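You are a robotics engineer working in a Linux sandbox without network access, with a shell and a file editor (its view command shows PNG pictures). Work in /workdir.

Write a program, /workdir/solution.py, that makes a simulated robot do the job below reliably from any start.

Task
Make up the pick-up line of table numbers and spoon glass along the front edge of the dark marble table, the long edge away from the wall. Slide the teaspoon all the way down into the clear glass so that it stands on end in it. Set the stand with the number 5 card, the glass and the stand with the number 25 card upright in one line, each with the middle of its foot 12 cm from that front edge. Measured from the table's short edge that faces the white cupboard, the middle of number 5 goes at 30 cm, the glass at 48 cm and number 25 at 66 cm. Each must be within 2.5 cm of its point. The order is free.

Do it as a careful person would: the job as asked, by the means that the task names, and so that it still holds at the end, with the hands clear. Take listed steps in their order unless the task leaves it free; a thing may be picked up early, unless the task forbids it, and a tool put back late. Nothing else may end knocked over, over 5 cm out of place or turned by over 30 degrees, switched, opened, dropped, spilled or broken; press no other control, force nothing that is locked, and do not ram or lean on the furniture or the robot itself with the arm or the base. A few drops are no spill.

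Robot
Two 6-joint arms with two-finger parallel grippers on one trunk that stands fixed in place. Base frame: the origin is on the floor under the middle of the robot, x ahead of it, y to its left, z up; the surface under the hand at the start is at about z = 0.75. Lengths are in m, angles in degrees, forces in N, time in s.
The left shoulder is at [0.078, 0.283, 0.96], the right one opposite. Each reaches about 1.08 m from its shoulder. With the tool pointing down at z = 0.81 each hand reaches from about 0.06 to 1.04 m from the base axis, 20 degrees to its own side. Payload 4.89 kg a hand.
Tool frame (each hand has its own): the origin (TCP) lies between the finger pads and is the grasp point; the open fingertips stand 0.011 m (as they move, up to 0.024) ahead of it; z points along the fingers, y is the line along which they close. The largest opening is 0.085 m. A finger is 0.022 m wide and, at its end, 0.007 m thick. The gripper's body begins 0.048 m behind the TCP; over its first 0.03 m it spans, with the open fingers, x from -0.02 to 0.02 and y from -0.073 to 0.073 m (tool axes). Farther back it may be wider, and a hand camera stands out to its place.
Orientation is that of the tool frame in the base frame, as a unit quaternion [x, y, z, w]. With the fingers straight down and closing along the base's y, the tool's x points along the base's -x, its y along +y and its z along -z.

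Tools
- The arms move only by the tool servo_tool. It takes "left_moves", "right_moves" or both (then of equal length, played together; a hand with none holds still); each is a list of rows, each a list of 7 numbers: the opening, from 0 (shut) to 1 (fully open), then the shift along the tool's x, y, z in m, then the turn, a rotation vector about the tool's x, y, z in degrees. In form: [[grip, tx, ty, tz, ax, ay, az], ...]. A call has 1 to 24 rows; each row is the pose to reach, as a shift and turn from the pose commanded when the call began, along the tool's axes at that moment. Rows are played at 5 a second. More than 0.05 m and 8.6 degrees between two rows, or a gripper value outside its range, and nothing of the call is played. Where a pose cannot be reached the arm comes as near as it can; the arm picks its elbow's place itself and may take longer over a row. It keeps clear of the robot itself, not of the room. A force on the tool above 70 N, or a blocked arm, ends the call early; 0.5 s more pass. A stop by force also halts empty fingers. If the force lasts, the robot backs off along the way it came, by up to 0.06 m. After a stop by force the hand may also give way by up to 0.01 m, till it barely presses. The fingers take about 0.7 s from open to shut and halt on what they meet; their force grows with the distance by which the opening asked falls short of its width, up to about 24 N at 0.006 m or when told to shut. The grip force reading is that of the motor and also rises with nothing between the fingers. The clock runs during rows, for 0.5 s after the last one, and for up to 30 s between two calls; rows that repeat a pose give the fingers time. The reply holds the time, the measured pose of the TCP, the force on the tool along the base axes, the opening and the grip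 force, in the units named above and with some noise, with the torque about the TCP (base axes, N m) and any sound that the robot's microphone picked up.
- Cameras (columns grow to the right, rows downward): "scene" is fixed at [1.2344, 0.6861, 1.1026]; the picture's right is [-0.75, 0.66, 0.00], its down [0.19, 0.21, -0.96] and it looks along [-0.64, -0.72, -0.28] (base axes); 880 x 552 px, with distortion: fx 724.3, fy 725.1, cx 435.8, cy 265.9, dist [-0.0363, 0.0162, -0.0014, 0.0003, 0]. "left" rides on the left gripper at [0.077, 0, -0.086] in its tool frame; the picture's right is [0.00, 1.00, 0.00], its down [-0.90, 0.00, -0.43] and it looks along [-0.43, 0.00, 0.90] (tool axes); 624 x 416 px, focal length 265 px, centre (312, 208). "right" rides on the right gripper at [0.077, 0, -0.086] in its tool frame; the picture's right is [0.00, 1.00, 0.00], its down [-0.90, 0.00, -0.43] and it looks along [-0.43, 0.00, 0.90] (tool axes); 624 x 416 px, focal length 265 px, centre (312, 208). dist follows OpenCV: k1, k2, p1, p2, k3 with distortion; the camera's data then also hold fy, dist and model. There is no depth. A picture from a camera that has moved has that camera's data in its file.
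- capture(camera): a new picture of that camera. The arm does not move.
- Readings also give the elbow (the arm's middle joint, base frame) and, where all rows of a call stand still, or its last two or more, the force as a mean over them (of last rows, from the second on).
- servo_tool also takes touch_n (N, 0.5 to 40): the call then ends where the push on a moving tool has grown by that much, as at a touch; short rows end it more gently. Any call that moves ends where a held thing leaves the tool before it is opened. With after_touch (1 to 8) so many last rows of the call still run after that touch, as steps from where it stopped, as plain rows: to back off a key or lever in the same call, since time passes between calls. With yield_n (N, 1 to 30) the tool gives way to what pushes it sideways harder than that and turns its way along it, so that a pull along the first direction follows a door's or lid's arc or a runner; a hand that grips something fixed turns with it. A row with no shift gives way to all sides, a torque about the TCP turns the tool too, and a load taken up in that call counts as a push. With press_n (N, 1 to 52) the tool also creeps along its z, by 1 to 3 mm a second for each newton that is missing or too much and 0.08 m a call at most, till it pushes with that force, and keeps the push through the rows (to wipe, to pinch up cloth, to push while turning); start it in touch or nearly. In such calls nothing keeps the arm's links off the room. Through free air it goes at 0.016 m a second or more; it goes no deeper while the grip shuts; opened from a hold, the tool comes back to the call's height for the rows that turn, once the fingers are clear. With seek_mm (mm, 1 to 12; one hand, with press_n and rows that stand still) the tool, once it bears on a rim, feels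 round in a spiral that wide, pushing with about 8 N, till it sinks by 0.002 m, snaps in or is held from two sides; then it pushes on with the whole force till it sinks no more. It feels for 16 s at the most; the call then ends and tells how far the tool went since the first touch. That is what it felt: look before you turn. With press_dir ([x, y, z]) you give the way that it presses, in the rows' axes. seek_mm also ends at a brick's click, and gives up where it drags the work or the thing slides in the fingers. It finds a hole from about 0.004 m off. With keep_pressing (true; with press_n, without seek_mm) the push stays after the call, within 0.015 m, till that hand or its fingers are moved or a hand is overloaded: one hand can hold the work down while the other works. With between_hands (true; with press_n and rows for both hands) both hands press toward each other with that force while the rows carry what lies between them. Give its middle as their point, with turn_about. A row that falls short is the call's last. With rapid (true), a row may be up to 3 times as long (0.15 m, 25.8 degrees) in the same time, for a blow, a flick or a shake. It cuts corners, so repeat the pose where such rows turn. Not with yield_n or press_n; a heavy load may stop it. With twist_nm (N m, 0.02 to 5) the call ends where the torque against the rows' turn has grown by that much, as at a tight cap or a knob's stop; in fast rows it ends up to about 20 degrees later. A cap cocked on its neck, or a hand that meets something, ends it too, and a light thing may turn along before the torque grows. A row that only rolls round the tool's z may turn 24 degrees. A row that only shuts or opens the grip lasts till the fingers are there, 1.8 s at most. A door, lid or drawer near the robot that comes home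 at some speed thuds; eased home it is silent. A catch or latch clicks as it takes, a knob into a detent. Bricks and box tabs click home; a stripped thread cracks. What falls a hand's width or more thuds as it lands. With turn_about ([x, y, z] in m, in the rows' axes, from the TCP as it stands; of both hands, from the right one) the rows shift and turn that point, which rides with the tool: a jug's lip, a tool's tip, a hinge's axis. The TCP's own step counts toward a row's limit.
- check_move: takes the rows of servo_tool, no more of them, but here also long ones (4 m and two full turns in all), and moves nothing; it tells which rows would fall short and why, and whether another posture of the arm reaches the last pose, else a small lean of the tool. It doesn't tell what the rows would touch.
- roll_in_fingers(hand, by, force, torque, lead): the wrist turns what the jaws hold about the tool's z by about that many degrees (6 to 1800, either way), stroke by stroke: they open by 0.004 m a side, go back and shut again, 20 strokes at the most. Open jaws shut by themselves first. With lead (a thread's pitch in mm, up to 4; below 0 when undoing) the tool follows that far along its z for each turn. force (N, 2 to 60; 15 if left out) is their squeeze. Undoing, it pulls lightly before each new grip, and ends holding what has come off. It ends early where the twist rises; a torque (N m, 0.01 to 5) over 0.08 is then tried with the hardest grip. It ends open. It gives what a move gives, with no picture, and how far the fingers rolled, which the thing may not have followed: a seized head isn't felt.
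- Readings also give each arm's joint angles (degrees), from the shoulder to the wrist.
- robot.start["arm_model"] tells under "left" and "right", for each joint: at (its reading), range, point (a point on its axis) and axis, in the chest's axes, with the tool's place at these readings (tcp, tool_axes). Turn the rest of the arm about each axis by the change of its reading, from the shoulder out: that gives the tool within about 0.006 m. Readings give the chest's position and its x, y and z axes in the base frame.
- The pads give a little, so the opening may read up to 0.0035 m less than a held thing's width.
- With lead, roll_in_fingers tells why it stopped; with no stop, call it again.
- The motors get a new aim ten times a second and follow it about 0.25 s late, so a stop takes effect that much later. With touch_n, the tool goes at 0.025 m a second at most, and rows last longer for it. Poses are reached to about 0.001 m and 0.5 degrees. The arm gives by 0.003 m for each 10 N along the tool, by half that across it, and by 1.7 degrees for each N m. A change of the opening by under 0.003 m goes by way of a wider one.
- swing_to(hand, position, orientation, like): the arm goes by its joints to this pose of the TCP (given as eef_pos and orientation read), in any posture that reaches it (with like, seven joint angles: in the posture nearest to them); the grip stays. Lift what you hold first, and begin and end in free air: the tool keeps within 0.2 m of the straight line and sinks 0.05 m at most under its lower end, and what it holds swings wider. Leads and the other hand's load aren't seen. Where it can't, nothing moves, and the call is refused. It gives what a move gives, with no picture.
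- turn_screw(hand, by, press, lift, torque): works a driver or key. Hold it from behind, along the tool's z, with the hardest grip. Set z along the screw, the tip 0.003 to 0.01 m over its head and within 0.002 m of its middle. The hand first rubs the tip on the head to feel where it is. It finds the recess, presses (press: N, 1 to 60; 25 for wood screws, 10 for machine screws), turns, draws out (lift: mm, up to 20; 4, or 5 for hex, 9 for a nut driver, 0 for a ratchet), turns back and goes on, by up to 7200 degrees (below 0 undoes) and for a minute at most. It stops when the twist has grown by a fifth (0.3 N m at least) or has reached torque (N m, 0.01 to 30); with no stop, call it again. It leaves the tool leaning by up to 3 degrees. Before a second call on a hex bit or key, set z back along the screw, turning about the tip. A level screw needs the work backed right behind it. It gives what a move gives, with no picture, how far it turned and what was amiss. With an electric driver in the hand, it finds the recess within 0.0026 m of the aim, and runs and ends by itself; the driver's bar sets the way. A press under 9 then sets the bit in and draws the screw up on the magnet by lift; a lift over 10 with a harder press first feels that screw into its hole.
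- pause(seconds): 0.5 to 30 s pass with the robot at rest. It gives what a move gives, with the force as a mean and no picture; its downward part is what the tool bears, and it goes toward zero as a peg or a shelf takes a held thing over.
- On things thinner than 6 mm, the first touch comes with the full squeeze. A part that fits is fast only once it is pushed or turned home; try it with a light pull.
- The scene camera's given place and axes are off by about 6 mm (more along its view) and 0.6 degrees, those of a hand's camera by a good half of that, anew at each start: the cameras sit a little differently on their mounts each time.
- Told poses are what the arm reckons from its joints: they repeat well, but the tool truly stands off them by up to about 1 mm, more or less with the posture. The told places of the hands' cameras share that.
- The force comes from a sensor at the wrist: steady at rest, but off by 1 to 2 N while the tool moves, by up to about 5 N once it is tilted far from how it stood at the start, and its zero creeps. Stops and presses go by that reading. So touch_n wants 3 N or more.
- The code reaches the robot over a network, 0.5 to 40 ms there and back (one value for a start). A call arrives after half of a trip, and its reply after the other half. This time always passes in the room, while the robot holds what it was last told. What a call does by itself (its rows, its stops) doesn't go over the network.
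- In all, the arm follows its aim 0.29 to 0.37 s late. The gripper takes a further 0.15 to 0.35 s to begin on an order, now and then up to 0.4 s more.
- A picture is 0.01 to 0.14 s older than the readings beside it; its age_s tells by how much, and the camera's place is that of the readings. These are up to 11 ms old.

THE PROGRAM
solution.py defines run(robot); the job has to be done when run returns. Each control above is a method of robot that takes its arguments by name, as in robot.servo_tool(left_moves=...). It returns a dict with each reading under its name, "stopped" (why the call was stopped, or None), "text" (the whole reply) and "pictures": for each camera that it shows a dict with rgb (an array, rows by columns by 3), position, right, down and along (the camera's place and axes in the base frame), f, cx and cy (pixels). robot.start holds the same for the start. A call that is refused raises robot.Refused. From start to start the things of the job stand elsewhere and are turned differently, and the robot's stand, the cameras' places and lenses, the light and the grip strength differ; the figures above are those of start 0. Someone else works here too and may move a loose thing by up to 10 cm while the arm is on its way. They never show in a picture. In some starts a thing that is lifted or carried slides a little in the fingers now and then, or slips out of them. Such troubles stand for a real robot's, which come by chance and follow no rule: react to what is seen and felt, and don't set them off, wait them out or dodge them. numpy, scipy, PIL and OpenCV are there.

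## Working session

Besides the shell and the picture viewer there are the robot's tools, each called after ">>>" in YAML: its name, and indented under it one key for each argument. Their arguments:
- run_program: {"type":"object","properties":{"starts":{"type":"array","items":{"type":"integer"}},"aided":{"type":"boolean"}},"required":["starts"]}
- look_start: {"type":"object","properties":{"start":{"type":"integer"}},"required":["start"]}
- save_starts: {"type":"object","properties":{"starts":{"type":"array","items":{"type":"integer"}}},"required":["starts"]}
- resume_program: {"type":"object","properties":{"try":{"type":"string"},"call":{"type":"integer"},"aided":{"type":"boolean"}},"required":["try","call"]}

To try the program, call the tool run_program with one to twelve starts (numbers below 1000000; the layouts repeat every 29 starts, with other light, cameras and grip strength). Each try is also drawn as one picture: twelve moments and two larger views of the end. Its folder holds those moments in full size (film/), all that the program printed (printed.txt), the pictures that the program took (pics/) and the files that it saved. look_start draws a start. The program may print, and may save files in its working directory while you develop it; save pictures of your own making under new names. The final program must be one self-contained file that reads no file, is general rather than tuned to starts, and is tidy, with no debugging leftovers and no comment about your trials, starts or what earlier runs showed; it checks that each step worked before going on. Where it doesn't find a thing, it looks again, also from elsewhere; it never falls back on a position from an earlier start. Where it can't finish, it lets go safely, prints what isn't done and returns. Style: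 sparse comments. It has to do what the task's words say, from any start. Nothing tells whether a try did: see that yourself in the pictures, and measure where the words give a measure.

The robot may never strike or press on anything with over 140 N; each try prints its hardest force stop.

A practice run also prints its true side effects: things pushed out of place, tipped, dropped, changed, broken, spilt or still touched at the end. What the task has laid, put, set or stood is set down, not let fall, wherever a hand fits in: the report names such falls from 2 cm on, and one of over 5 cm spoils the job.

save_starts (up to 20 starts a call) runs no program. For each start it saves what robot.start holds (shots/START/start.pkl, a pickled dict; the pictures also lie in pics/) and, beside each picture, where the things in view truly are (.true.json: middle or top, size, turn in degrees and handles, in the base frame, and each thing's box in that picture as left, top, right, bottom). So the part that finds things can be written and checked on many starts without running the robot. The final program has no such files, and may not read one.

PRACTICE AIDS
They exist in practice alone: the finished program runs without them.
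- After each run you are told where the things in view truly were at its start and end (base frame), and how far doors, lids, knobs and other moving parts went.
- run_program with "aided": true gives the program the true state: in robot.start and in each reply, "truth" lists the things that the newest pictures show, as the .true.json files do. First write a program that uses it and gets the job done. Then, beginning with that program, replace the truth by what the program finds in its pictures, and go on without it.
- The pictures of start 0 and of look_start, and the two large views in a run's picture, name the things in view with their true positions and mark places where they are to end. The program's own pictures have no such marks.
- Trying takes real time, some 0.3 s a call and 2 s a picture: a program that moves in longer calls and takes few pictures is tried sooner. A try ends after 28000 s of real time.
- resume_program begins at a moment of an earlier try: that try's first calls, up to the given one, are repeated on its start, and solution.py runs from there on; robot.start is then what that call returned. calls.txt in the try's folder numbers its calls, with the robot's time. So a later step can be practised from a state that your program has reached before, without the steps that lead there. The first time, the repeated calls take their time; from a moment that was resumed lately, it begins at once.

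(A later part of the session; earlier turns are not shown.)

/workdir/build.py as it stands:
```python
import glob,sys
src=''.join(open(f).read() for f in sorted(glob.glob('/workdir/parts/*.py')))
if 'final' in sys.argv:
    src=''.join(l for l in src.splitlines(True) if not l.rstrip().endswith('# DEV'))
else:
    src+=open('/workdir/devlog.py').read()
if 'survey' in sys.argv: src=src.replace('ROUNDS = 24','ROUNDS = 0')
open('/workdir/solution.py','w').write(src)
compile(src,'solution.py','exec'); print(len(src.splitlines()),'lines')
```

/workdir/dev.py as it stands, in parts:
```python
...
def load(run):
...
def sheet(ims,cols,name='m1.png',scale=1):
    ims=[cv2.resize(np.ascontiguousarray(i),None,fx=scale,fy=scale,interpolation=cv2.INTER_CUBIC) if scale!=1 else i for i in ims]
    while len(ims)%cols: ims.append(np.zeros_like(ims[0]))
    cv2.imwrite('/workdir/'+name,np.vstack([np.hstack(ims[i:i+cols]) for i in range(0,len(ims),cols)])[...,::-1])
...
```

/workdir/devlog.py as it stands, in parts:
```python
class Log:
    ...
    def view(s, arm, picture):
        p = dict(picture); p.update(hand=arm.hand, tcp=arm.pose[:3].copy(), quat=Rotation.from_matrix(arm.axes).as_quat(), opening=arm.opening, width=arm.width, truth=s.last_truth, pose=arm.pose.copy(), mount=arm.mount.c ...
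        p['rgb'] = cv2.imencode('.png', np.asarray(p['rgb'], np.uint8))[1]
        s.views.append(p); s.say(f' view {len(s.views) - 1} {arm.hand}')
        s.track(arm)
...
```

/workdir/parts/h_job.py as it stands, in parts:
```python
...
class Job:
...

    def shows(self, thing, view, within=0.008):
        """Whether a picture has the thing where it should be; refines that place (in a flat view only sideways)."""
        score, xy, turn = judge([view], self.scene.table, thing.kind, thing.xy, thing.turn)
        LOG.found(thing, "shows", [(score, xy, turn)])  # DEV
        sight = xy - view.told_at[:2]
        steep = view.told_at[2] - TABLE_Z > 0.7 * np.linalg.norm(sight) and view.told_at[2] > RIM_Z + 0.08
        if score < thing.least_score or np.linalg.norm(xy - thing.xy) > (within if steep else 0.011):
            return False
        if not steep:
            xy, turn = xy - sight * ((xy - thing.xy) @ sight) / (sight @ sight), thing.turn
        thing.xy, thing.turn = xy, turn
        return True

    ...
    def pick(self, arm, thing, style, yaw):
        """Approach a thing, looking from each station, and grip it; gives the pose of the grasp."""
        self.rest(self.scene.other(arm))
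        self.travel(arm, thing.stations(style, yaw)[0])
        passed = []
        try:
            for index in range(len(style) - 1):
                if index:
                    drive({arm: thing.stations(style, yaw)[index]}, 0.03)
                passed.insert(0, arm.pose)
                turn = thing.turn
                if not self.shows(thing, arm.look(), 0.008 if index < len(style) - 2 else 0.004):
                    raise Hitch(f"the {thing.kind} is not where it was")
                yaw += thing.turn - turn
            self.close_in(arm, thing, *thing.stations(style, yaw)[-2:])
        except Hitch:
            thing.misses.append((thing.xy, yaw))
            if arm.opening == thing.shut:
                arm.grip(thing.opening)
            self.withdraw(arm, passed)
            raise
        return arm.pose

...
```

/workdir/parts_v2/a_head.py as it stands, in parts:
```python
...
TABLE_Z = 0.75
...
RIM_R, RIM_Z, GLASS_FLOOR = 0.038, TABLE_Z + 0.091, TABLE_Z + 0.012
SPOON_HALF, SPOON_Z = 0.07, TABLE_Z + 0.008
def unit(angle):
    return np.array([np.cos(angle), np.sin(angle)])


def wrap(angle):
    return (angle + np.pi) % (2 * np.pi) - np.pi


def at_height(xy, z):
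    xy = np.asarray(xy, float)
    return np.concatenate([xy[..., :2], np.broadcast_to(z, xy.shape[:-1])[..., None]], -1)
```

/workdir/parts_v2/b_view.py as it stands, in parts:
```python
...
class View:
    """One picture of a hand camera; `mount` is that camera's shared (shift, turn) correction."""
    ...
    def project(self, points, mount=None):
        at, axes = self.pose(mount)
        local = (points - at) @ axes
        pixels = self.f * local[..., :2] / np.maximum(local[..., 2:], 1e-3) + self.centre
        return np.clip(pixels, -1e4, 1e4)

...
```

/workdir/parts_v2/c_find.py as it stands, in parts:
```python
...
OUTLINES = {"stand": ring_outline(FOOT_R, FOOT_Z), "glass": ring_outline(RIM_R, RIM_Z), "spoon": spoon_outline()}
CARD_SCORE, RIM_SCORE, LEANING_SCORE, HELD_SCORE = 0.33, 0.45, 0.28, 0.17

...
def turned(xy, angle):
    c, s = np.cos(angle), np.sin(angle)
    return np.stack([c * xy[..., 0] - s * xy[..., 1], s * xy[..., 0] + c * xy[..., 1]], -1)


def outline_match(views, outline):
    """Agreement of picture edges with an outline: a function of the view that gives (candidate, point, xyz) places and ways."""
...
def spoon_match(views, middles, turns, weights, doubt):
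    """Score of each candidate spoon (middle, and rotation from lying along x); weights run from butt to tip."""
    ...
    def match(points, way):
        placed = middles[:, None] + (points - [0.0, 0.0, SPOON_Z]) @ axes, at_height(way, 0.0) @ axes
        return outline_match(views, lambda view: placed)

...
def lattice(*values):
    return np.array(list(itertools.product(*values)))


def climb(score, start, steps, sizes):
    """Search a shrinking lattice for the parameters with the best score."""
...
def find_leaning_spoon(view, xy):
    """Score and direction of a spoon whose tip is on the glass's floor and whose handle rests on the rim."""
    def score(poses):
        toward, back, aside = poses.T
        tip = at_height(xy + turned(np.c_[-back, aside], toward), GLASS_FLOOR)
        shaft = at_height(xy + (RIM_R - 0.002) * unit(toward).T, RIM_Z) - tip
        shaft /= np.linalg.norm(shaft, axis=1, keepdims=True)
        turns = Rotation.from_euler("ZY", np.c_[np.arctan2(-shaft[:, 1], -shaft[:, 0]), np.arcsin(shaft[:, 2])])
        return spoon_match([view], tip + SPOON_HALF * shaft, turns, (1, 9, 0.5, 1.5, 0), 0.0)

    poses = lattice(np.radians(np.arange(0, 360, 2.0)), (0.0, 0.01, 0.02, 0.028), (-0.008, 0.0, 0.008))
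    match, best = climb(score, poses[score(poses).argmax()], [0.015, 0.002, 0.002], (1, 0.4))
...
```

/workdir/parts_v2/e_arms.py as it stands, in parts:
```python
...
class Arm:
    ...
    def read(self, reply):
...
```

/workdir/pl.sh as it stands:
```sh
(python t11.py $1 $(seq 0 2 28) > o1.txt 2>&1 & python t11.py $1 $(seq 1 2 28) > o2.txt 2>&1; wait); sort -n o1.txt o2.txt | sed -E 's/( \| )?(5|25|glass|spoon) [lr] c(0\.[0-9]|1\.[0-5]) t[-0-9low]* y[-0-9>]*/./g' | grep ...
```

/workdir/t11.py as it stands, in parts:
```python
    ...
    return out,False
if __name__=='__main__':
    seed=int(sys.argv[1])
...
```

```bash
cd /workdir && cat > t29.py <<'EOF'
import re,glob,numpy as np,collections,sys
G=collections.defaultdict(list)
for f in glob.glob('runs/01[3-9]*/log.txt')+glob.glob('runs/0[2-9]*/log.txt'):
    for l in open(f):
        m=re.match(r' found (\w+) shows  \[([-\d.]+) off ([\d.]+)(?: err \[ *([-\d.]+) +([-\d.]+) *\])?',l)
        if m and m[4]:
            e=np.hypot(float(m[4]),float(m[5])); G[m[1],e<8].append((float(m[2]),float(m[3]),round(e),f[5:16]))
for (k,ok),v in sorted(G.items()):
    v.sort(reverse=not ok); print(k,ok,len(v),[x for x in v[:8]])
EOF
python t29.py; for s in 6 8; do grep -n -B9 -A3 -m1 "left the tool" runs/017_start$s/log.txt | cut -c1-190; done; cat t25.py
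```

```text
glass False 9 [(0.11, 10.3, 74, '016_start16'), (0.1, 10.7, 55, '016_start16'), (0.1, 3.6, 75, '016_start2/'), (0.08, 9.4, 75, '016_start26'), (0.07, 5.3, 126, '016_start26'), (0.07, 3.1, 75, '016_start2/'), (0.06, 8.4, 73, '016_start24'), (0.01, 7.6, 68, '016_start26')]
glass True 196 [(0.26, 1.9, 3, '016_start5/'), (0.27, 0.0, 1, '016_start23'), (0.27, 1.3, 1, '016_start5/'), (0.27, 1.9, 4, '017_start4/'), (0.28, 1.6, 1, '016_start26'), (0.28, 2.0, 5, '017_start4/'), (0.3, 4.7, 3, '016_start22'), (0.3, 5.4, 4, '016_start5/')]
spoon False 7 [(0.17, 10.3, 19, '017_start8/'), (0.11, 2.4, 99, '017_start7/'), (0.07, 12.2, 31, '017_start6/'), (0.07, 7.3, 93, '017_start7/'), (0.05, 3.6, 483, '016_start16'), (0.05, 2.5, 479, '016_start16'), (0.04, 0.7, 479, '016_start16')]
spoon True 115 [(0.15, 2.6, 5, '017_start4/'), (0.17, 3.4, 5, '017_start7/'), (0.26, 3.8, 3, '017_start8/'), (0.3, 0.9, 2, '017_start6/'), (0.3, 6.3, 7, '016_start26'), (0.32, 0.8, 3, '017_start10'), (0.35, 0.7, 1, '017_start6/'), (0.37, 0.8, 1, '017_start6/')]
stand True 245 [(0.45, 0.4, 0, '016_start26'), (0.45, 0.9, 1, '016_start26'), (0.45, 1.1, 1, '016_start26'), (0.47, 0.9, 1, '017_start6/'), (0.47, 1.0, 1, '017_start6/'), (0.47, 9.6, 1, '016_start25'), (0.48, 0.2, 1, '014_start22'), (0.48, 0.5, 1, '016_start22')]
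46- view 15 left
47- found spoon shows  [0.35 off 0.7 err [ 1.1 -0.6] -1.3deg]
48-  t49.4 l 0.8373 0.2962 0.8199 y-96.7 t39.6 w0.0432 g0.0 F[-0.7, -0.4, -2.1] M[-0.14, -0.04, 0.07]   
49-  t52.0 l 0.8378 0.2970 0.7808 y-96.2 t40.2 w0.0432 g0.0 F[-0.5, -0.4, -2.1] M[-0.12, -0.03, 0.07] {'touch_n': 3.0}  
50-  t54.9 l 0.8372 0.2960 0.7741 y-96.2 t40.2 w0.0432 g0.0 F[-0.9, -0.3, -1.7] M[-0.16, -0.07, 0.09] {'touch_n': 3.0} stopped in row 12 (left hand): the force on the tool changed by as much
51-  t56.7 l 0.8376 0.2963 0.7752 y-96.1 t40.2 w0.0031 g19.1 F[-2.2, 0.1, 1.7] M[-0.2, -0.09, 0.13]   
52-  t58.5 l 0.8372 0.2963 0.8086 y-96.1 t40.2 w0.0031 g18.9 F[-1.0, -0.6, -3.3] M[-0.21, -0.07, 0.08]   
53-  t64.2 l 0.9395 0.2657 0.8093 y-27.2 t40.4 w0.0031 g18.9 F[-1.5, -0.3, -2.1] M[-0.03, -0.26, 0.1]   
54-  t69.6 l 0.9419 0.2682 0.8105 y42.4 t39.8 w0.0031 g19.4 F[-1.8, -0.1, 0.9] M[-0.04, -0.05, -0.11]   
55:  t75.0 l 0.8150 0.2829 0.8085 y109.4 t40.1 w0.0000 g19.6 F[-1.4, -0.2, 1.7] M[-0.1, -0.18, -0.15]  stopped in row 24 (left hand): the held thing left the tool; the commanded pose is now 
56-stopped in row 24 (left hand): the held thing left the tool; the commanded pose is now the measured one
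57-  t77.0 l 0.8151 0.2827 0.8537 y109.3 t40.1 w0.0000 g19.6 F[-1.7, 0.0, 1.5] M[-0.13, -0.19, -0.19]   
58-HITCH stopped in row 24 (left hand): the held thing left the tool; the commanded pose is now the measured one
39- found spoon shows  [0.51 off 0.5 err [-1.2  1. ] 1.4deg]
40-  t41.8 l 0.8093 0.3457 0.8191 y28.6 t39.9 w0.0853 g0.1 F[0.4, -0.7, -0.7] M[0.17, -0.07, 0.07]   
41- view 14 left
42- found spoon shows  [0.47 off 1.6 err [-2.  -0.7] 1.4deg]
43-  t43.3 l 0.8111 0.3442 0.8205 y28.6 t39.9 w0.0428 g0.0 F[0.6, -1.0, -0.6] M[0.19, -0.03, 0.1]   
44-  t45.9 l 0.8107 0.3446 0.7815 y28.1 t39.9 w0.0428 g0.0 F[0.5, -1.1, 0.0] M[0.18, -0.01, 0.11] {'touch_n': 3.0}  
45-  t48.4 l 0.8106 0.3445 0.7739 y28.7 t39.9 w0.0428 g0.4 F[0.7, -0.9, 0.6] M[0.16, -0.07, 0.11] {'touch_n': 3.0} stopped in row 10 (left hand): the force on the tool changed by as much as 
46-  t50.8 l 0.8105 0.3444 0.7752 y28.7 t40.1 w0.0032 g28.8 F[-0.3, 0.1, 4.2] M[0.22, -0.08, 0.09]   
47-  t52.6 l 0.8101 0.3445 0.8086 y28.6 t40.0 w0.0000 g27.5 F[0.9, -0.6, -0.7] M[0.17, -0.02, 0.08]   
48:  t53.3 l 0.8101 0.3444 0.8085 y28.5 t40.0 w0.0000 g27.7 F[0.3, -1.1, -0.7] M[0.21, -0.1, 0.09]  stopped in row 1 (left hand): the held thing left the tool; the commanded pose is now the 
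49-stopped in row 1 (left hand): the held thing left the tool; the commanded pose is now the measured one
50-  t55.3 l 0.8098 0.3444 0.8536 y28.5 t40.0 w0.0000 g27.8 F[0.7, -1.0, -0.4] M[0.18, -0.03, 0.11]   
51-  t56.9 l 0.7622 0.3091 0.8899 y28.5 t39.8 w0.0848 g0.1 F[1.0, -0.6, -0.8] M[0.17, -0.01, 0.1]   
# cache the views used for the leaning test
from dev import *
cases=[]
for r in sys.argv[1:]:
    d=loadrun(r); L=open(f'runs/{r}/log.txt').read().splitlines(); last=None; grp=[]; 
    for l in L:
        if l.startswith(' view'): last=int(l.split()[1])
        if l.startswith('leaning'):
            v=d['views'][last]; V=d['V'][last]; tt={t['name']:t for t in v['truth']}
            c=np.array(tt['tumbler']['centre'][:2]); sp=tt.get('teaspoon'); inside=bool(sp and 0.8<sp['centre'][2]<0.83)
            xy=judge([V],d['table'],'glass',c,0)[1]; V.plain=None; V.field=None
            grp.append(dict(run=r,i=last,v=v,mount=V.mount,xy=xy,inside=inside,yaw=sp and sp['yaw'],table=(d['table'].corner,d['table'].angle),c=c))
    cases+=grp; del d
pickle.dump(cases,open('cache/lean.pkl','wb')); print(len(cases))
```

```bash
cd /workdir && python t25.py $(cd runs; ls -d 016_* 017_*) && cat > t30.py <<'EOF'
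from dev import *
C=pickle.load(open('cache/lean.pkl','rb'))
def mk(c):
    v=c['v']; return View(v['hand'],v,c['mount'],np.array(v['tcp']),Rotation.from_quat(v['quat']).as_matrix(),v['opening'])
def leaning2(view,xy,mode):
    points,way=OUTLINES['spoon']
    def score(poses):
        toward, back, aside = poses.T
        tip = at_height(xy + turned(np.c_[-back, aside], toward), GLASS_FLOOR)
        shaft = at_height(xy + (RIM_R - 0.002) * unit(toward).T, RIM_Z) - tip
        shaft /= np.linalg.norm(shaft, axis=1, keepdims=True)
        turns = Rotation.from_euler("ZY", np.c_[np.arctan2(-shaft[:, 1], -shaft[:, 0]), np.arcsin(shaft[:, 2])])
        f=lambda w:spoon_match([view], tip + SPOON_HALF * shaft, turns, w, 0.0)
        axes = np.swapaxes(turns.as_matrix(), 1, 2); mid=tip + SPOON_HALF * shaft
        placed = mid[:, None] + (points - [0.0, 0.0, SPOON_Z]) @ axes, at_height(way, 0.0) @ axes
        M=outline_match([view], lambda view: placed); s=points[:,0]; L=points[:,1]>0
        out=s<-0.035; inn=(s>=-0.035)&(s<0.022); bowl=s>0.028
        if mode==0: return f((1, 9, 0.5, 1.5, 0))
        if mode==1: return np.minimum(M[:,out].mean(1),M[:,inn].mean(1))
        if mode==2: return np.min([M[:,out&L].mean(1),M[:,out&~L].mean(1),M[:,inn].mean(1)],0)
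        if mode==3: return np.min([M[:,out&L].mean(1),M[:,out&~L].mean(1),M[:,~out].mean(1)],0)
    poses = lattice(np.radians(np.arange(0, 360, 2.0)), (0.0, 0.01, 0.02, 0.028), (-0.008, 0.0, 0.008))
    match, best = climb(score, poses[score(poses).argmax()], [0.015, 0.002, 0.002], (1, 0.4))
    return match,best[0]
if __name__=='__main__':
  R=[]
  for c in C:
    V=mk(c); tilt=round(np.degrees(c['v']['pose'][4])); res=[leaning2(V,c['xy'],m) for m in range(4)]
    R.append((c['run'],c['i'],tilt,c['inside'],[(s,abs(np.degrees(wrap(t-np.radians((c['yaw'] or 0)+180))))) for s,t in res]))
  for m in range(4):
    for top in (True,False):
        S=[r for r in R if (r[2]<0)==top]
        good=sorted(r[4][m][0] for r in S if r[3] and r[4][m][1]<14); wrong=sorted((r[4][m][0] for r in S if r[3] and r[4][m][1]>=14),reverse=True); empty=sorted((r[4][m][0] for r in S if not r[3]),reverse=True)
        f=lambda v:[round(float(x),2) for x in v[:7]]
        print(m,'top' if top else 'obl',len(good),f(good),'wrong',len(wrong),f(wrong),'empty',len(empty),f(empty))
EOF
python t30.py
```

```text
105
0 top 67 [0.27, 0.27, 0.27, 0.28, 0.28, 0.3, 0.31] wrong 0 [] empty 6 [0.12, 0.11, 0.11, 0.1, 0.1, 0.07]
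0 obl 10 [0.4, 0.42, 0.44, 0.44, 0.55, 0.57, 0.57] wrong 8 [0.53, 0.5, 0.48, 0.47, 0.46, 0.45, 0.45] empty 14 [0.51, 0.49, 0.48, 0.47, 0.46, 0.44, 0.41]
1 top 67 [0.24, 0.25, 0.26, 0.28, 0.28, 0.28, 0.29] wrong 0 [] empty 6 [0.11, 0.1, 0.07, 0.07, 0.05, 0.04]
1 obl 11 [0.43, 0.46, 0.47, 0.49, 0.5, 0.62, 0.64] wrong 7 [0.57, 0.54, 0.52, 0.52, 0.52, 0.49, 0.45] empty 14 [0.55, 0.51, 0.5, 0.49, 0.45, 0.45, 0.45]
2 top 67 [0.23, 0.23, 0.24, 0.25, 0.25, 0.26, 0.27] wrong 0 [] empty 6 [0.1, 0.09, 0.09, 0.06, 0.03, 0.01]
2 obl 12 [0.42, 0.43, 0.44, 0.46, 0.47, 0.48, 0.62] wrong 6 [0.55, 0.54, 0.51, 0.49, 0.47, 0.47] empty 14 [0.52, 0.49, 0.49, 0.48, 0.45, 0.45, 0.42]
3 top 67 [0.2, 0.2, 0.21, 0.21, 0.21, 0.23, 0.24] wrong 0 [] empty 6 [0.08, 0.07, 0.07, 0.06, 0.06, 0.06]
3 obl 9 [0.31, 0.37, 0.38, 0.38, 0.4, 0.4, 0.4] wrong 9 [0.41, 0.36, 0.36, 0.36, 0.35, 0.35, 0.33] empty 14 [0.39, 0.37, 0.37, 0.34, 0.34, 0.33, 0.31]
```

```bash
cd /workdir && cat > t31.py <<'EOF'
from t30 import *
ims=[]
for c in C:
    tilt=round(np.degrees(c['v']['pose'][4]))
    if tilt<0: continue
    V=mk(c); s,t=find_leaning_spoon(V,c['xy']); im=c['v']['rgb'].copy()
    p=V.project(at_height(c['xy'],TABLE_Z+0.06)); x,y=np.clip(p.astype(int),[70,70],[554,346])
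    im=cv2.resize(im[y-70:y+70,x-70:x+70],None,fx=1.5,fy=1.5,interpolation=cv2.INTER_CUBIC); im=np.clip(im*1.5,0,255).astype(np.uint8)
    q=(V.project(at_height(c['xy']+0.062*unit(t),TABLE_Z+0.128))-[x-70,y-70])*1.5
    cv2.circle(im,tuple(q.astype(int).tolist()),4,(255,0,0),1)
    sight=V.told_at[:2]-c['xy']; rel=np.degrees(wrap(t-np.arctan2(sight[1],sight[0])))
    ok=c['inside'] and abs(wrap(t-np.radians(c['yaw']+180)))<0.25
    cv2.putText(im,f"{'IN' if c['inside'] else 'no'} {'ok' if ok else 'X'} t{tilt} {s:.2f} r{rel:.0f}",(2,14),0,0.5,(0,255,0)); ims.append(im)
sheet(ims,7)
EOF
python t31.py
```

```text
(no output)
```

View /workdir/m1.png

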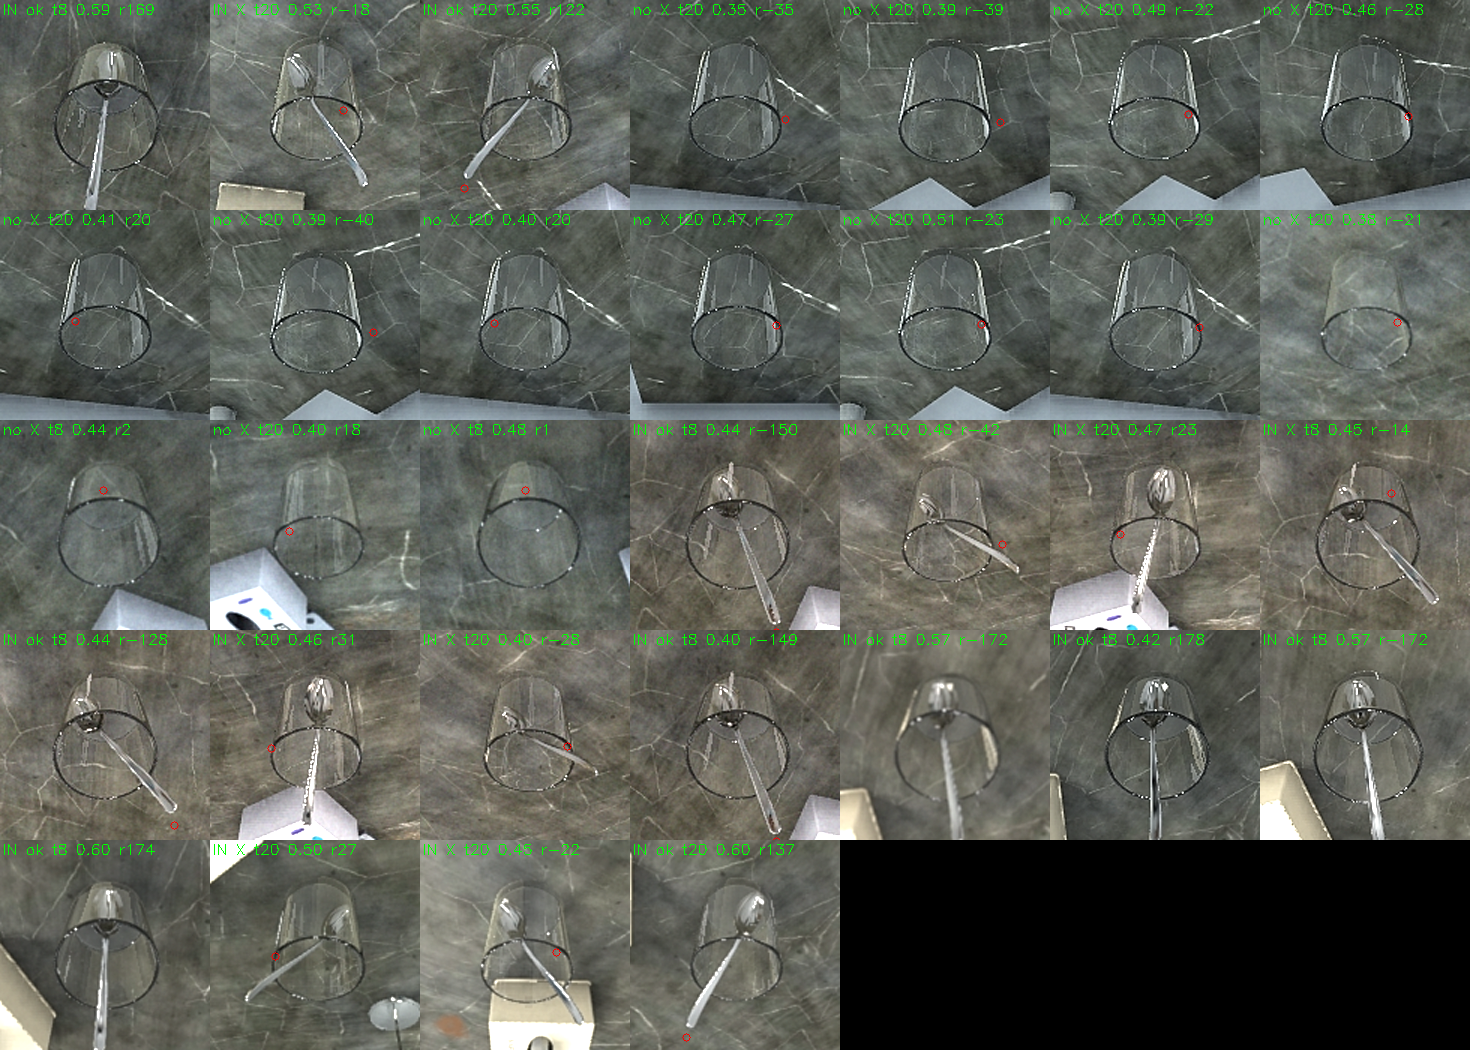

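```bash
cd /workdir && cat > t32.py <<'EOF'
from t30 import *
def leaning3(view,xy,mode):
    def score(poses):
        toward, back, aside = poses.T
        tip = at_height(xy + turned(np.c_[-back, aside], toward), GLASS_FLOOR)
        shaft = at_height(xy + (RIM_R - 0.002) * unit(toward).T, RIM_Z) - tip
        shaft /= np.linalg.norm(shaft, axis=1, keepdims=True)
        turns = Rotation.from_euler("ZY", np.c_[np.arctan2(-shaft[:, 1], -shaft[:, 0]), np.arcsin(shaft[:, 2])])
        m=spoon_match([view], tip + SPOON_HALF * shaft, turns, (1, 9, 0.5, 1.5, 0), 0.0)
        sight=view.told_at-at_height(xy,RIM_Z); sight/=np.linalg.norm(sight)
        sn=np.linalg.norm(np.cross(shaft,sight),axis=1)
        if mode==0: return m*sn
        if mode==1: return m*np.minimum(1,sn/0.6)
        if mode==2: return m*(unit(toward).T@sight[:2]<0.25)
        if mode==3: return m*(unit(toward).T@sight[:2]<0.15)
    poses = lattice(np.radians(np.arange(0, 360, 2.0)), (0.0, 0.01, 0.02, 0.028), (-0.008, 0.0, 0.008))
    match, best = climb(score, poses[score(poses).argmax()], [0.015, 0.002, 0.002], (1, 0.4))
    return match,best[0]
R=[]
for c in C:
    V=mk(c); tilt=round(np.degrees(c['v']['pose'][4])); res=[leaning3(V,c['xy'],m) for m in range(4)]
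    R.append((c['run'],c['i'],tilt,c['inside'],[(s,abs(np.degrees(wrap(t-np.radians((c['yaw'] or 0)+180))))) for s,t in res]))
for m in range(4):
    for top in (True,False):
        S=[r for r in R if (r[2]<0)==top]
        good=sorted(r[4][m][0] for r in S if r[3] and r[4][m][1]<14); wrong=sorted((r[4][m][0] for r in S if r[3] and r[4][m][1]>=14),reverse=True); empty=sorted((r[4][m][0] for r in S if not r[3]),reverse=True)
        f=lambda v:[round(float(x),2) for x in v[:7]]
        print(m,'top' if top else 'obl',len(good),f(good),'wrong',len(wrong),f(wrong),'empty',len(empty),f(empty))
EOF
python t32.py
```

```text
0 top 67 [0.13, 0.14, 0.16, 0.18, 0.18, 0.19, 0.2] wrong 0 [] empty 6 [0.09, 0.08, 0.07, 0.06, 0.06, 0.06]
0 obl 16 [0.37, 0.39, 0.39, 0.4, 0.41, 0.41, 0.42] wrong 2 [0.4, 0.3] empty 14 [0.23, 0.23, 0.2, 0.19, 0.19, 0.18, 0.17]
1 top 67 [0.22, 0.23, 0.25, 0.28, 0.29, 0.31, 0.31] wrong 0 [] empty 6 [0.12, 0.1, 0.1, 0.1, 0.1, 0.07]
1 obl 17 [0.36, 0.4, 0.42, 0.42, 0.43, 0.43, 0.44] wrong 1 [0.48] empty 14 [0.33, 0.32, 0.32, 0.31, 0.31, 0.29, 0.28]
2 top 67 [0.27, 0.27, 0.27, 0.28, 0.28, 0.3, 0.31] wrong 0 [] empty 6 [0.12, 0.11, 0.11, 0.1, 0.1, 0.07]
2 obl 16 [0.4, 0.42, 0.42, 0.43, 0.43, 0.44, 0.44] wrong 2 [0.48, 0.37] empty 14 [0.34, 0.27, 0.27, 0.25, 0.21, 0.19, 0.18]
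3 top 63 [0.15, 0.27, 0.27, 0.27, 0.27, 0.27, 0.28] wrong 4 [0.17, 0.17, 0.15, 0.09] empty 6 [0.12, 0.11, 0.1, 0.1, 0.1, 0.07]
3 obl 16 [0.4, 0.42, 0.42, 0.43, 0.43, 0.44, 0.44] wrong 2 [0.48, 0.37] empty 14 [0.25, 0.23, 0.19, 0.19, 0.16, 0.15, 0.15]
```

```bash
cd /workdir && python - <<'EOF'
p='parts/c_find.py'; s=open(p).read()
old='''        return spoon_match([view], tip + SPOON_HALF * shaft, turns, (1, 9, 0.5, 1.5, 0), 0.0)

'''
new='''        # Seen end on, a spoon cannot be told from streaks on the glass.
        side_on = unit(toward).T @ sight[:2] < 0.22 * np.linalg.norm(sight)
        return side_on * spoon_match([view], tip + SPOON_HALF * shaft, turns, (1, 9, 0.5, 1.5, 0), 0.0)

    sight = view.told_at - at_height(xy, RIM_Z)
'''
assert old in s; s=s.replace(old,new).replace("= 0.33, 0.45, 0.28, 0.17","= 0.33, 0.45, 0.24, 0.17")
open(p,'w').write(s)
p='parts/h_job.py'; s=open(p).read()
s=s.replace("def shows(self, thing, view, within=0.008):","def shows(self, thing, view, within=0.008, ease=1.0):")
s=s.replace("if score < thing.least_score or np.linalg.norm(xy - thing.xy) > (within","if score < ease * thing.least_score or np.linalg.norm(xy - thing.xy) > (within")
s=s.replace("0.008 if index < len(style) - 2 else 0.004):","0.008 if index < len(style) - 2 else 0.004, 0.7):")
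s=s.replace("ease=1.0","strictness=1.0").replace("score < ease *","score < strictness *")
open(p,'w').write(s)
EOF
cat > t33.py <<'EOF'
from t30 import *
R=[]
for c in C:
    V=mk(c); tilt=round(np.degrees(c['v']['pose'][4])); s,t=find_leaning_spoon(V,c['xy'])
    R.append((tilt,c['inside'],s,abs(np.degrees(wrap(t-np.radians((c['yaw'] or 0)+180))))))
f=lambda v:[round(float(x),2) for x in v[:7]]
for top in (True,False):
    S=[r for r in R if (r[0]<0)==top]
    print(top,f(sorted(r[2] for r in S if r[1] and r[3]<14)),f(sorted((r[2] for r in S if r[1] and r[3]>=14),reverse=True)),f(sorted((r[2] for r in S if not r[1]),reverse=True)))
EOF
python t33.py; python build.py; bash pl.sh 0
```

```text
True [0.27, 0.27, 0.27, 0.28, 0.28, 0.3, 0.31] [] [0.13, 0.12, 0.11, 0.1, 0.1, 0.07]
False [0.4, 0.42, 0.42, 0.43, 0.43, 0.44, 0.44] [0.48, 0.37] [0.32, 0.25, 0.25, 0.21, 0.18, 0.17, 0.17]
1686 lines
3 True . | spoon l c2.1 t-12low y143>20 [e0.7 c74/36 R0.9 e1.0 c38 z0.98]..
5 True . | spoon PARK l c1.3 t12 y18>10...
15 True .. [e0.2 c38/31 R0.8 e0.4 c38 z0.98]..
22 True . | spoon PARK r c3.2 t12 y110>30 [e1.8 c14/23 R0.6 e1.6 c31 z0.81]...
24 True . | spoon r c2.9 t-12low y-82>-30 [e0.3 c27/10 R0.7 e0.5 c26 z0.98]..
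25 True ... | glass r c3.4 t0 y-120>-120 [e1.0 c13/7 R0.8 e1.1 c9 z0.86]
26 True . | spoon r c2.5 t-12low y175>140 [e0.0 c93/36 R0.6 e0.2 c38 z0.98]..
```

>>> run_program:
  starts: [16,11,12,13,14,15,17,18,19,20,27,28]
  aided: true

```text
start 16: the program ran to its end; ended at 329 s after 166 calls; force stops 0; side effects: none; picture: runs/018_start16/film.png
truly, at the start (base frame, m): teaspoon middle [0.61, 0.005, 0.757], turned -166.0 degrees; glass top [0.992, 0.125, 0.762], turned -31.0 degrees; tumbler middle [0.992, 0.125, 0.796], turned -31.0 degrees; dark marble table top [0.851, 0.024, 0.75], turned -90.0 degrees; table number middle [0.679, 0.33, 0.855], turned 56.0 degrees; table number middle [0.624, -0.381, 0.855], turned -76.0 degrees; standing paper napkin middle [0.899, -0.19, 0.84], its own corners [[0.898, -0.158, 0.79], [0.903, -0.222, 0.79], [0.905, -0.232, 0.888], [0.892, -0.149, 0.888]], 8% lying open; full napkin box middle [0.9, -0.19, 0.785], turned -82.0 degrees; open paper napkin middle [0.89, -0.43, 0.751], its own corners [[0.793, -0.318, 0.75], [0.778, -0.527, 0.75], [0.987, -0.542, 0.75], [1.002, -0.333, 0.75]], 100% lying open; full napkin box base middle [0.9, -0.19, 0.757], turned -82.0 degrees
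truly, at the end (base frame, m): teaspoon middle [0.632, -0.092, 0.817], turned -167.0 degrees; glass top [0.62, -0.097, 0.762], turned -31.0 degrees; tumbler middle [0.62, -0.097, 0.796], turned -31.0 degrees; dark marble table top [0.851, 0.024, 0.75], turned -90.0 degrees; table number middle [0.621, 0.083, 0.855], turned 57.0 degrees; table number middle [0.618, -0.276, 0.855], turned -85.0 degrees
truly, parts that move: spray bottle trigger turns from 0 (shut) to 20 (open) degrees: -0 at the start, -0 to -0 on the way, -0 at the end
Looking again: the spoon is not where it was
Looking again: stopped in row 6 (right hand): the held thing left the tool; the commanded pose is now the measured one
Done.

start 11: the program ran to its end; ended at 236 s after 120 calls; force stops 0; side effects: none; picture: runs/018_start11/film.png
truly, at the start (base frame, m): teaspoon middle [0.819, 0.032, 0.757], turned 59.0 degrees; glass top [0.94, 0.148, 0.762], turned -87.0 degrees; tumbler middle [0.94, 0.148, 0.796], turned -87.0 degrees; dark marble table top [0.951, 0.074, 0.75], turned -90.0 degrees; table number middle [0.806, 0.297, 0.855], turned -59.0 degrees; table number middle [0.829, -0.362, 0.855], turned 63.0 degrees; standing paper napkin middle [0.999, -0.14, 0.84], its own corners [[0.998, -0.108, 0.79], [1.003, -0.172, 0.79], [1.005, -0.182, 0.888], [0.992, -0.099, 0.888]], 8% lying open; full napkin box middle [1.0, -0.14, 0.785], turned -82.0 degrees; boxed napkin stack middle [1.0, -0.14, 0.772]; full napkin box base middle [1.0, -0.14, 0.757], turned -82.0 degrees; open paper napkin middle [0.99, -0.38, 0.751], its own corners [[0.893, -0.268, 0.75], [0.878, -0.477, 0.75], [1.087, -0.492, 0.75], [1.102, -0.283, 0.75]], 100% lying open
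truly, at the end (base frame, m): teaspoon middle [0.725, -0.06, 0.817], turned 113.0 degrees; glass top [0.72, -0.048, 0.762], turned -87.0 degrees; tumbler middle [0.72, -0.048, 0.796], turned -87.0 degrees; dark marble table top [0.951, 0.074, 0.75], turned -90.0 degrees; table number middle [0.719, 0.129, 0.855], turned -56.0 degrees; table number middle [0.719, -0.227, 0.855], turned 63.0 degrees
Done.

start 12: the program ran to its end; ended at 249 s after 122 calls; force stops 0; side effects: none; picture: runs/018_start12/film.png
truly, at the start (base frame, m): teaspoon middle [0.83, 0.168, 0.757], turned -48.0 degrees; tumbler middle [0.998, 0.204, 0.796], turned -108.0 degrees; dark marble table top [0.951, 0.024, 0.75], turned -90.0 degrees; table number middle [0.824, 0.516, 0.855], turned -57.0 degrees; table number middle [0.766, -0.224, 0.855], turned -62.0 degrees
truly, at the end (base frame, m): teaspoon middle [0.733, -0.095, 0.817], turned -176.0 degrees; glass top [0.721, -0.097, 0.762], turned -108.0 degrees; tumbler middle [0.721, -0.097, 0.796], turned -108.0 degrees; dark marble table top [0.951, 0.024, 0.75], turned -90.0 degrees; table number middle [0.719, 0.082, 0.855], turned -57.0 degrees; table number middle [0.72, -0.278, 0.855], turned -62.0 degrees
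Done.

start 13: the program ran to its end; ended at 255 s after 124 calls; force stops 0; side effects: none; picture: runs/018_start13/film.png
truly, at the start (base frame, m): teaspoon middle [0.628, 0.317, 0.757], turned 54.0 degrees; glass top [0.814, 0.012, 0.762], turned 96.0 degrees; tumbler middle [0.814, 0.012, 0.796], turned 96.0 degrees; dark marble table top [0.851, 0.074, 0.75], turned -90.0 degrees; table number middle [0.711, 0.468, 0.855], turned 113.0 degrees; table number middle [0.576, -0.432, 0.855], turned -164.0 degrees; standing paper napkin middle [0.899, -0.14, 0.84], its own corners [[0.898, -0.108, 0.79], [0.903, -0.172, 0.79], [0.905, -0.182, 0.888], [0.892, -0.099, 0.888]], 8% lying open; open paper napkin middle [0.89, -0.38, 0.751], its own corners [[0.793, -0.268, 0.75], [0.778, -0.477, 0.75], [0.987, -0.492, 0.75], [1.002, -0.283, 0.75]], 100% lying open; full napkin box middle [0.9, -0.14, 0.785], turned -82.0 degrees; full napkin box base middle [0.9, -0.14, 0.757], turned -82.0 degrees
truly, at the end (base frame, m): teaspoon middle [0.61, -0.058, 0.817], turned 49.0 degrees; glass top [0.619, -0.049, 0.762], turned 96.0 degrees; tumbler middle [0.619, -0.049, 0.796], turned 96.0 degrees; dark marble table top [0.851, 0.074, 0.75], turned -90.0 degrees; table number middle [0.619, 0.132, 0.855], turned 114.0 degrees; table number middle [0.618, -0.23, 0.855], turned -164.0 degrees
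truly, parts that move: spray bottle trigger turns from 0 (shut) to 20 (open) degrees: -0 at the start, -0 to -0 on the way, -0 at the end
Done.

start 14: the program ran to its end; ended at 257 s after 135 calls; force stops 0; side effects: none; picture: runs/018_start14/film.png
truly, at the start (base frame, m): teaspoon middle [0.692, 0.077, 0.757], turned -119.0 degrees; glass top [0.931, 0.259, 0.762], turned 163.0 degrees; tumbler middle [0.931, 0.259, 0.796], turned 163.0 degrees; dark marble table top [0.951, 0.074, 0.75], turned -90.0 degrees; table number middle [0.746, 0.52, 0.855], turned -55.0 degrees; table number middle [0.748, -0.309, 0.855], turned -98.0 degrees; standing paper napkin middle [0.999, -0.14, 0.84], its own corners [[0.998, -0.108, 0.79], [1.003, -0.172, 0.79], [1.005, -0.182, 0.888], [0.992, -0.099, 0.888]], 8% lying open; full napkin box middle [1.0, -0.14, 0.785], turned -82.0 degrees; full napkin box base middle [1.0, -0.14, 0.757], turned -82.0 degrees
truly, at the end (base frame, m): teaspoon middle [0.727, -0.037, 0.817], turned -115.0 degrees; glass top [0.72, -0.049, 0.762], turned 162.0 degrees; tumbler middle [0.72, -0.049, 0.796], turned 162.0 degrees; dark marble table top [0.951, 0.074, 0.75], turned -90.0 degrees; table number middle [0.721, 0.13, 0.855], turned -54.0 degrees; table number middle [0.719, -0.229, 0.855], turned -98.0 degrees
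Looking again: the glass is not where it was
Done.

start 15: the program ran to its end; ended at 244 s after 118 calls; force stops 0; side effects: none; picture: runs/018_start15/film.png
truly, at the start (base frame, m): teaspoon middle [0.949, 0.287, 0.757], turned -99.0 degrees; glass top [0.745, -0.138, 0.762], turned 76.0 degrees; tumbler middle [0.745, -0.138, 0.796], turned 76.0 degrees; dark marble table top [0.901, 0.074, 0.75], turned -90.0 degrees; table number middle [0.735, 0.326, 0.855], turned -13.0 degrees; table number middle [0.708, -0.348, 0.855], turned -80.0 degrees; standing paper napkin middle [0.949, -0.14, 0.84], its own corners [[0.948, -0.108, 0.79], [0.953, -0.172, 0.79], [0.955, -0.182, 0.888], [0.942, -0.099, 0.888]], 8% lying open; full napkin box middle [0.95, -0.14, 0.785], turned -82.0 degrees; full napkin box base middle [0.95, -0.14, 0.757], turned -82.0 degrees; open paper napkin middle [0.94, -0.38, 0.751], its own corners [[0.843, -0.268, 0.75], [0.828, -0.477, 0.75], [1.037, -0.492, 0.75], [1.052, -0.283, 0.75]], 100% lying open
truly, at the end (base frame, m): teaspoon middle [0.681, -0.049, 0.817], turned -177.0 degrees; glass top [0.668, -0.049, 0.762], turned 76.0 degrees; tumbler middle [0.668, -0.049, 0.796], turned 76.0 degrees; dark marble table top [0.901, 0.074, 0.75], turned -90.0 degrees; table number middle [0.67, 0.131, 0.855], turned -15.0 degrees; table number middle [0.669, -0.229, 0.855], turned -80.0 degrees
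truly, parts that move: spray bottle trigger turns from 0 (shut) to 20 (open) degrees: -0 at the start, -0 to -0 on the way, -0 at the end
Done.

start 17: the program ran to its end; ended at 241 s after 121 calls; force stops 0; side effects: none; picture: runs/018_start17/film.png
truly, at the start (base frame, m): teaspoon middle [0.576, 0.205, 0.757], turned -90.0 degrees; glass top [0.673, 0.021, 0.762], turned 106.0 degrees; tumbler middle [0.673, 0.021, 0.796], turned 106.0 degrees; dark marble table top [0.901, 0.074, 0.75], turned -90.0 degrees; table number middle [0.66, 0.304, 0.855], turned -79.0 degrees; table number middle [0.767, -0.29, 0.855], turned -14.0 degrees
truly, at the end (base frame, m): teaspoon middle [0.679, -0.039, 0.817], turned -127.0 degrees; glass top [0.67, -0.049, 0.762], turned 105.0 degrees; tumbler middle [0.67, -0.049, 0.796], turned 105.0 degrees; dark marble table top [0.901, 0.074, 0.75], turned -90.0 degrees; table number middle [0.669, 0.131, 0.855], turned -74.0 degrees; table number middle [0.67, -0.23, 0.855], turned -13.0 degrees
truly, parts that move: spray bottle trigger turns from 0 (shut) to 20 (open) degrees: -0 at the start, -0 to -0 on the way, -0 at the end
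Done.

start 18: the program ran to its end; ended at 279 s after 137 calls; force stops 0; side effects: none; picture: runs/018_start18/film.png
truly, at the start (base frame, m): teaspoon middle [0.894, 0.272, 0.757], turned 122.0 degrees; glass top [0.889, 0.047, 0.762], turned -37.0 degrees; tumbler middle [0.889, 0.047, 0.796], turned -37.0 degrees; dark marble table top [0.951, 0.124, 0.75], turned -90.0 degrees; table number middle [0.711, 0.461, 0.855], turned 54.0 degrees; table number middle [0.681, -0.434, 0.855], turned -169.0 degrees
truly, at the end (base frame, m): teaspoon middle [0.725, -0.012, 0.817], turned 119.0 degrees; glass top [0.719, 0.0, 0.762], turned -39.0 degrees; tumbler middle [0.719, 0.0, 0.796], turned -39.0 degrees; dark marble table top [0.951, 0.124, 0.75], turned -90.0 degrees; table number middle [0.72, 0.179, 0.855], turned 54.0 degrees; table number middle [0.72, -0.18, 0.855], turned -169.0 degrees
truly, parts that move: spray bottle trigger turns from 0 (shut) to 20 (open) degrees: -0 at the start, -0 to -0 on the way, -0 at the end
Looking again: the glass is not where it was
Done.

start 19: the program ran to its end; ended at 251 s after 127 calls; force stops 0; side effects: none; picture: runs/018_start19/film.png
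truly, at the start (base frame, m): teaspoon middle [0.669, 0.216, 0.757], turned -27.0 degrees; glass top [0.676, 0.025, 0.762], turned 173.0 degrees; tumbler middle [0.676, 0.025, 0.796], turned 173.0 degrees; dark marble table top [0.901, 0.074, 0.75], turned -90.0 degrees; table number middle [0.717, 0.374, 0.855], turned 81.0 degrees; table number middle [0.617, -0.3, 0.855], turned -96.0 degrees
truly, at the end (base frame, m): teaspoon middle [0.664, -0.038, 0.817], turned -50.0 degrees; glass top [0.67, -0.049, 0.762], turned 173.0 degrees; tumbler middle [0.67, -0.049, 0.796], turned 173.0 degrees; dark marble table top [0.901, 0.074, 0.75], turned -90.0 degrees; table number middle [0.67, 0.129, 0.855], turned 82.0 degrees; table number middle [0.67, -0.231, 0.855], turned -96.0 degrees
truly, parts that move: spray bottle trigger turns from 0 (shut) to 20 (open) degrees: -0 at the start, -0 to -0 on the way, -0 at the end
Done.

start 20: the program ran to its end; ended at 237 s after 120 calls; force stops 0; side effects: none; picture: runs/018_start20/film.png
truly, at the start (base frame, m): teaspoon middle [0.837, 0.241, 0.757], turned -154.0 degrees; glass top [0.913, 0.013, 0.762], turned 104.0 degrees; tumbler middle [0.913, 0.013, 0.796], turned 104.0 degrees; dark marble table top [0.851, 0.024, 0.75], turned -90.0 degrees; table number middle [0.849, 0.348, 0.855], turned -168.0 degrees; table number middle [0.662, -0.352, 0.855], turned -3.0 degrees; standing paper napkin middle [0.899, -0.19, 0.84], its own corners [[0.898, -0.158, 0.79], [0.903, -0.222, 0.79], [0.905, -0.232, 0.888], [0.892, -0.149, 0.888]], 8% lying open
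truly, at the end (base frame, m): teaspoon middle [0.633, -0.102, 0.817], turned -173.0 degrees; glass top [0.62, -0.101, 0.762], turned 104.0 degrees; tumbler middle [0.62, -0.101, 0.796], turned 104.0 degrees; dark marble table top [0.851, 0.024, 0.75], turned -90.0 degrees; table number middle [0.621, 0.08, 0.855], turned -168.0 degrees; table number middle [0.62, -0.281, 0.855], turned -3.0 degrees
Done.

start 27: the program ran to its end; ended at 242 s after 118 calls; force stops 0; side effects: none; picture: runs/018_start27/film.png
truly, at the start (base frame, m): teaspoon middle [0.792, 0.295, 0.757], turned -40.0 degrees; glass top [0.807, -0.036, 0.762], turned -35.0 degrees; tumbler middle [0.807, -0.036, 0.796], turned -35.0 degrees; dark marble table top [0.851, 0.024, 0.75], turned -90.0 degrees; table number middle [0.699, 0.1, 0.855], turned -112.0 degrees; table number middle [0.636, -0.439, 0.855], turned -97.0 degrees; standing paper napkin middle [0.899, -0.19, 0.84], its own corners [[0.898, -0.158, 0.79], [0.903, -0.222, 0.79], [0.905, -0.232, 0.888], [0.892, -0.149, 0.888]], 8% lying open; full napkin box middle [0.9, -0.19, 0.785], turned -82.0 degrees; boxed napkin stack middle [0.9, -0.19, 0.772]; open paper napkin middle [0.89, -0.43, 0.751], its own corners [[0.793, -0.318, 0.75], [0.778, -0.527, 0.75], [0.987, -0.542, 0.75], [1.002, -0.333, 0.75]], 100% lying open; full napkin box base middle [0.9, -0.19, 0.757], turned -82.0 degrees
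truly, at the end (base frame, m): teaspoon middle [0.632, -0.095, 0.817], turned -167.0 degrees; glass top [0.62, -0.098, 0.762], turned -35.0 degrees; tumbler middle [0.62, -0.098, 0.796], turned -35.0 degrees; dark marble table top [0.851, 0.024, 0.75], turned -90.0 degrees; table number middle [0.619, 0.082, 0.855], turned -112.0 degrees; table number middle [0.619, -0.278, 0.855], turned -87.0 degrees
truly, parts that move: spray bottle trigger turns from 0 (shut) to 20 (open) degrees: -0 at the start, -0 to -0 on the way, -0 at the end
Done.

start 28: the program ran to its end; ended at 256 s after 124 calls; force stops 0; side effects: none; picture: runs/018_start28/film.png
truly, at the start (base frame, m): teaspoon middle [0.798, 0.096, 0.757], turned -159.0 degrees; glass top [0.948, 0.124, 0.762], turned -138.0 degrees; tumbler middle [0.948, 0.124, 0.796], turned -138.0 degrees; dark marble table top [0.851, 0.074, 0.75], turned -90.0 degrees; table number middle [0.603, 0.353, 0.855], turned -94.0 degrees; table number middle [0.545, -0.184, 0.855], turned 124.0 degrees; standing paper napkin middle [0.899, -0.14, 0.84], its own corners [[0.898, -0.108, 0.79], [0.903, -0.172, 0.79], [0.905, -0.182, 0.888], [0.892, -0.099, 0.888]], 8% lying open; full napkin box middle [0.9, -0.14, 0.785], turned -82.0 degrees; boxed napkin stack middle [0.9, -0.14, 0.772]
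truly, at the end (base frame, m): teaspoon middle [0.633, -0.053, 0.817], turned 170.0 degrees; glass top [0.621, -0.049, 0.762], turned -139.0 degrees; tumbler middle [0.621, -0.049, 0.796], turned -139.0 degrees; dark marble table top [0.851, 0.074, 0.75], turned -90.0 degrees; table number middle [0.618, 0.132, 0.855], turned -94.0 degrees; table number middle [0.619, -0.23, 0.855], turned 124.0 degrees
truly, parts that move: spray bottle trigger turns from 0 (shut) to 20 (open) degrees: -0 at the start, -0 to -0 on the way, -0 at the end
Done.
```

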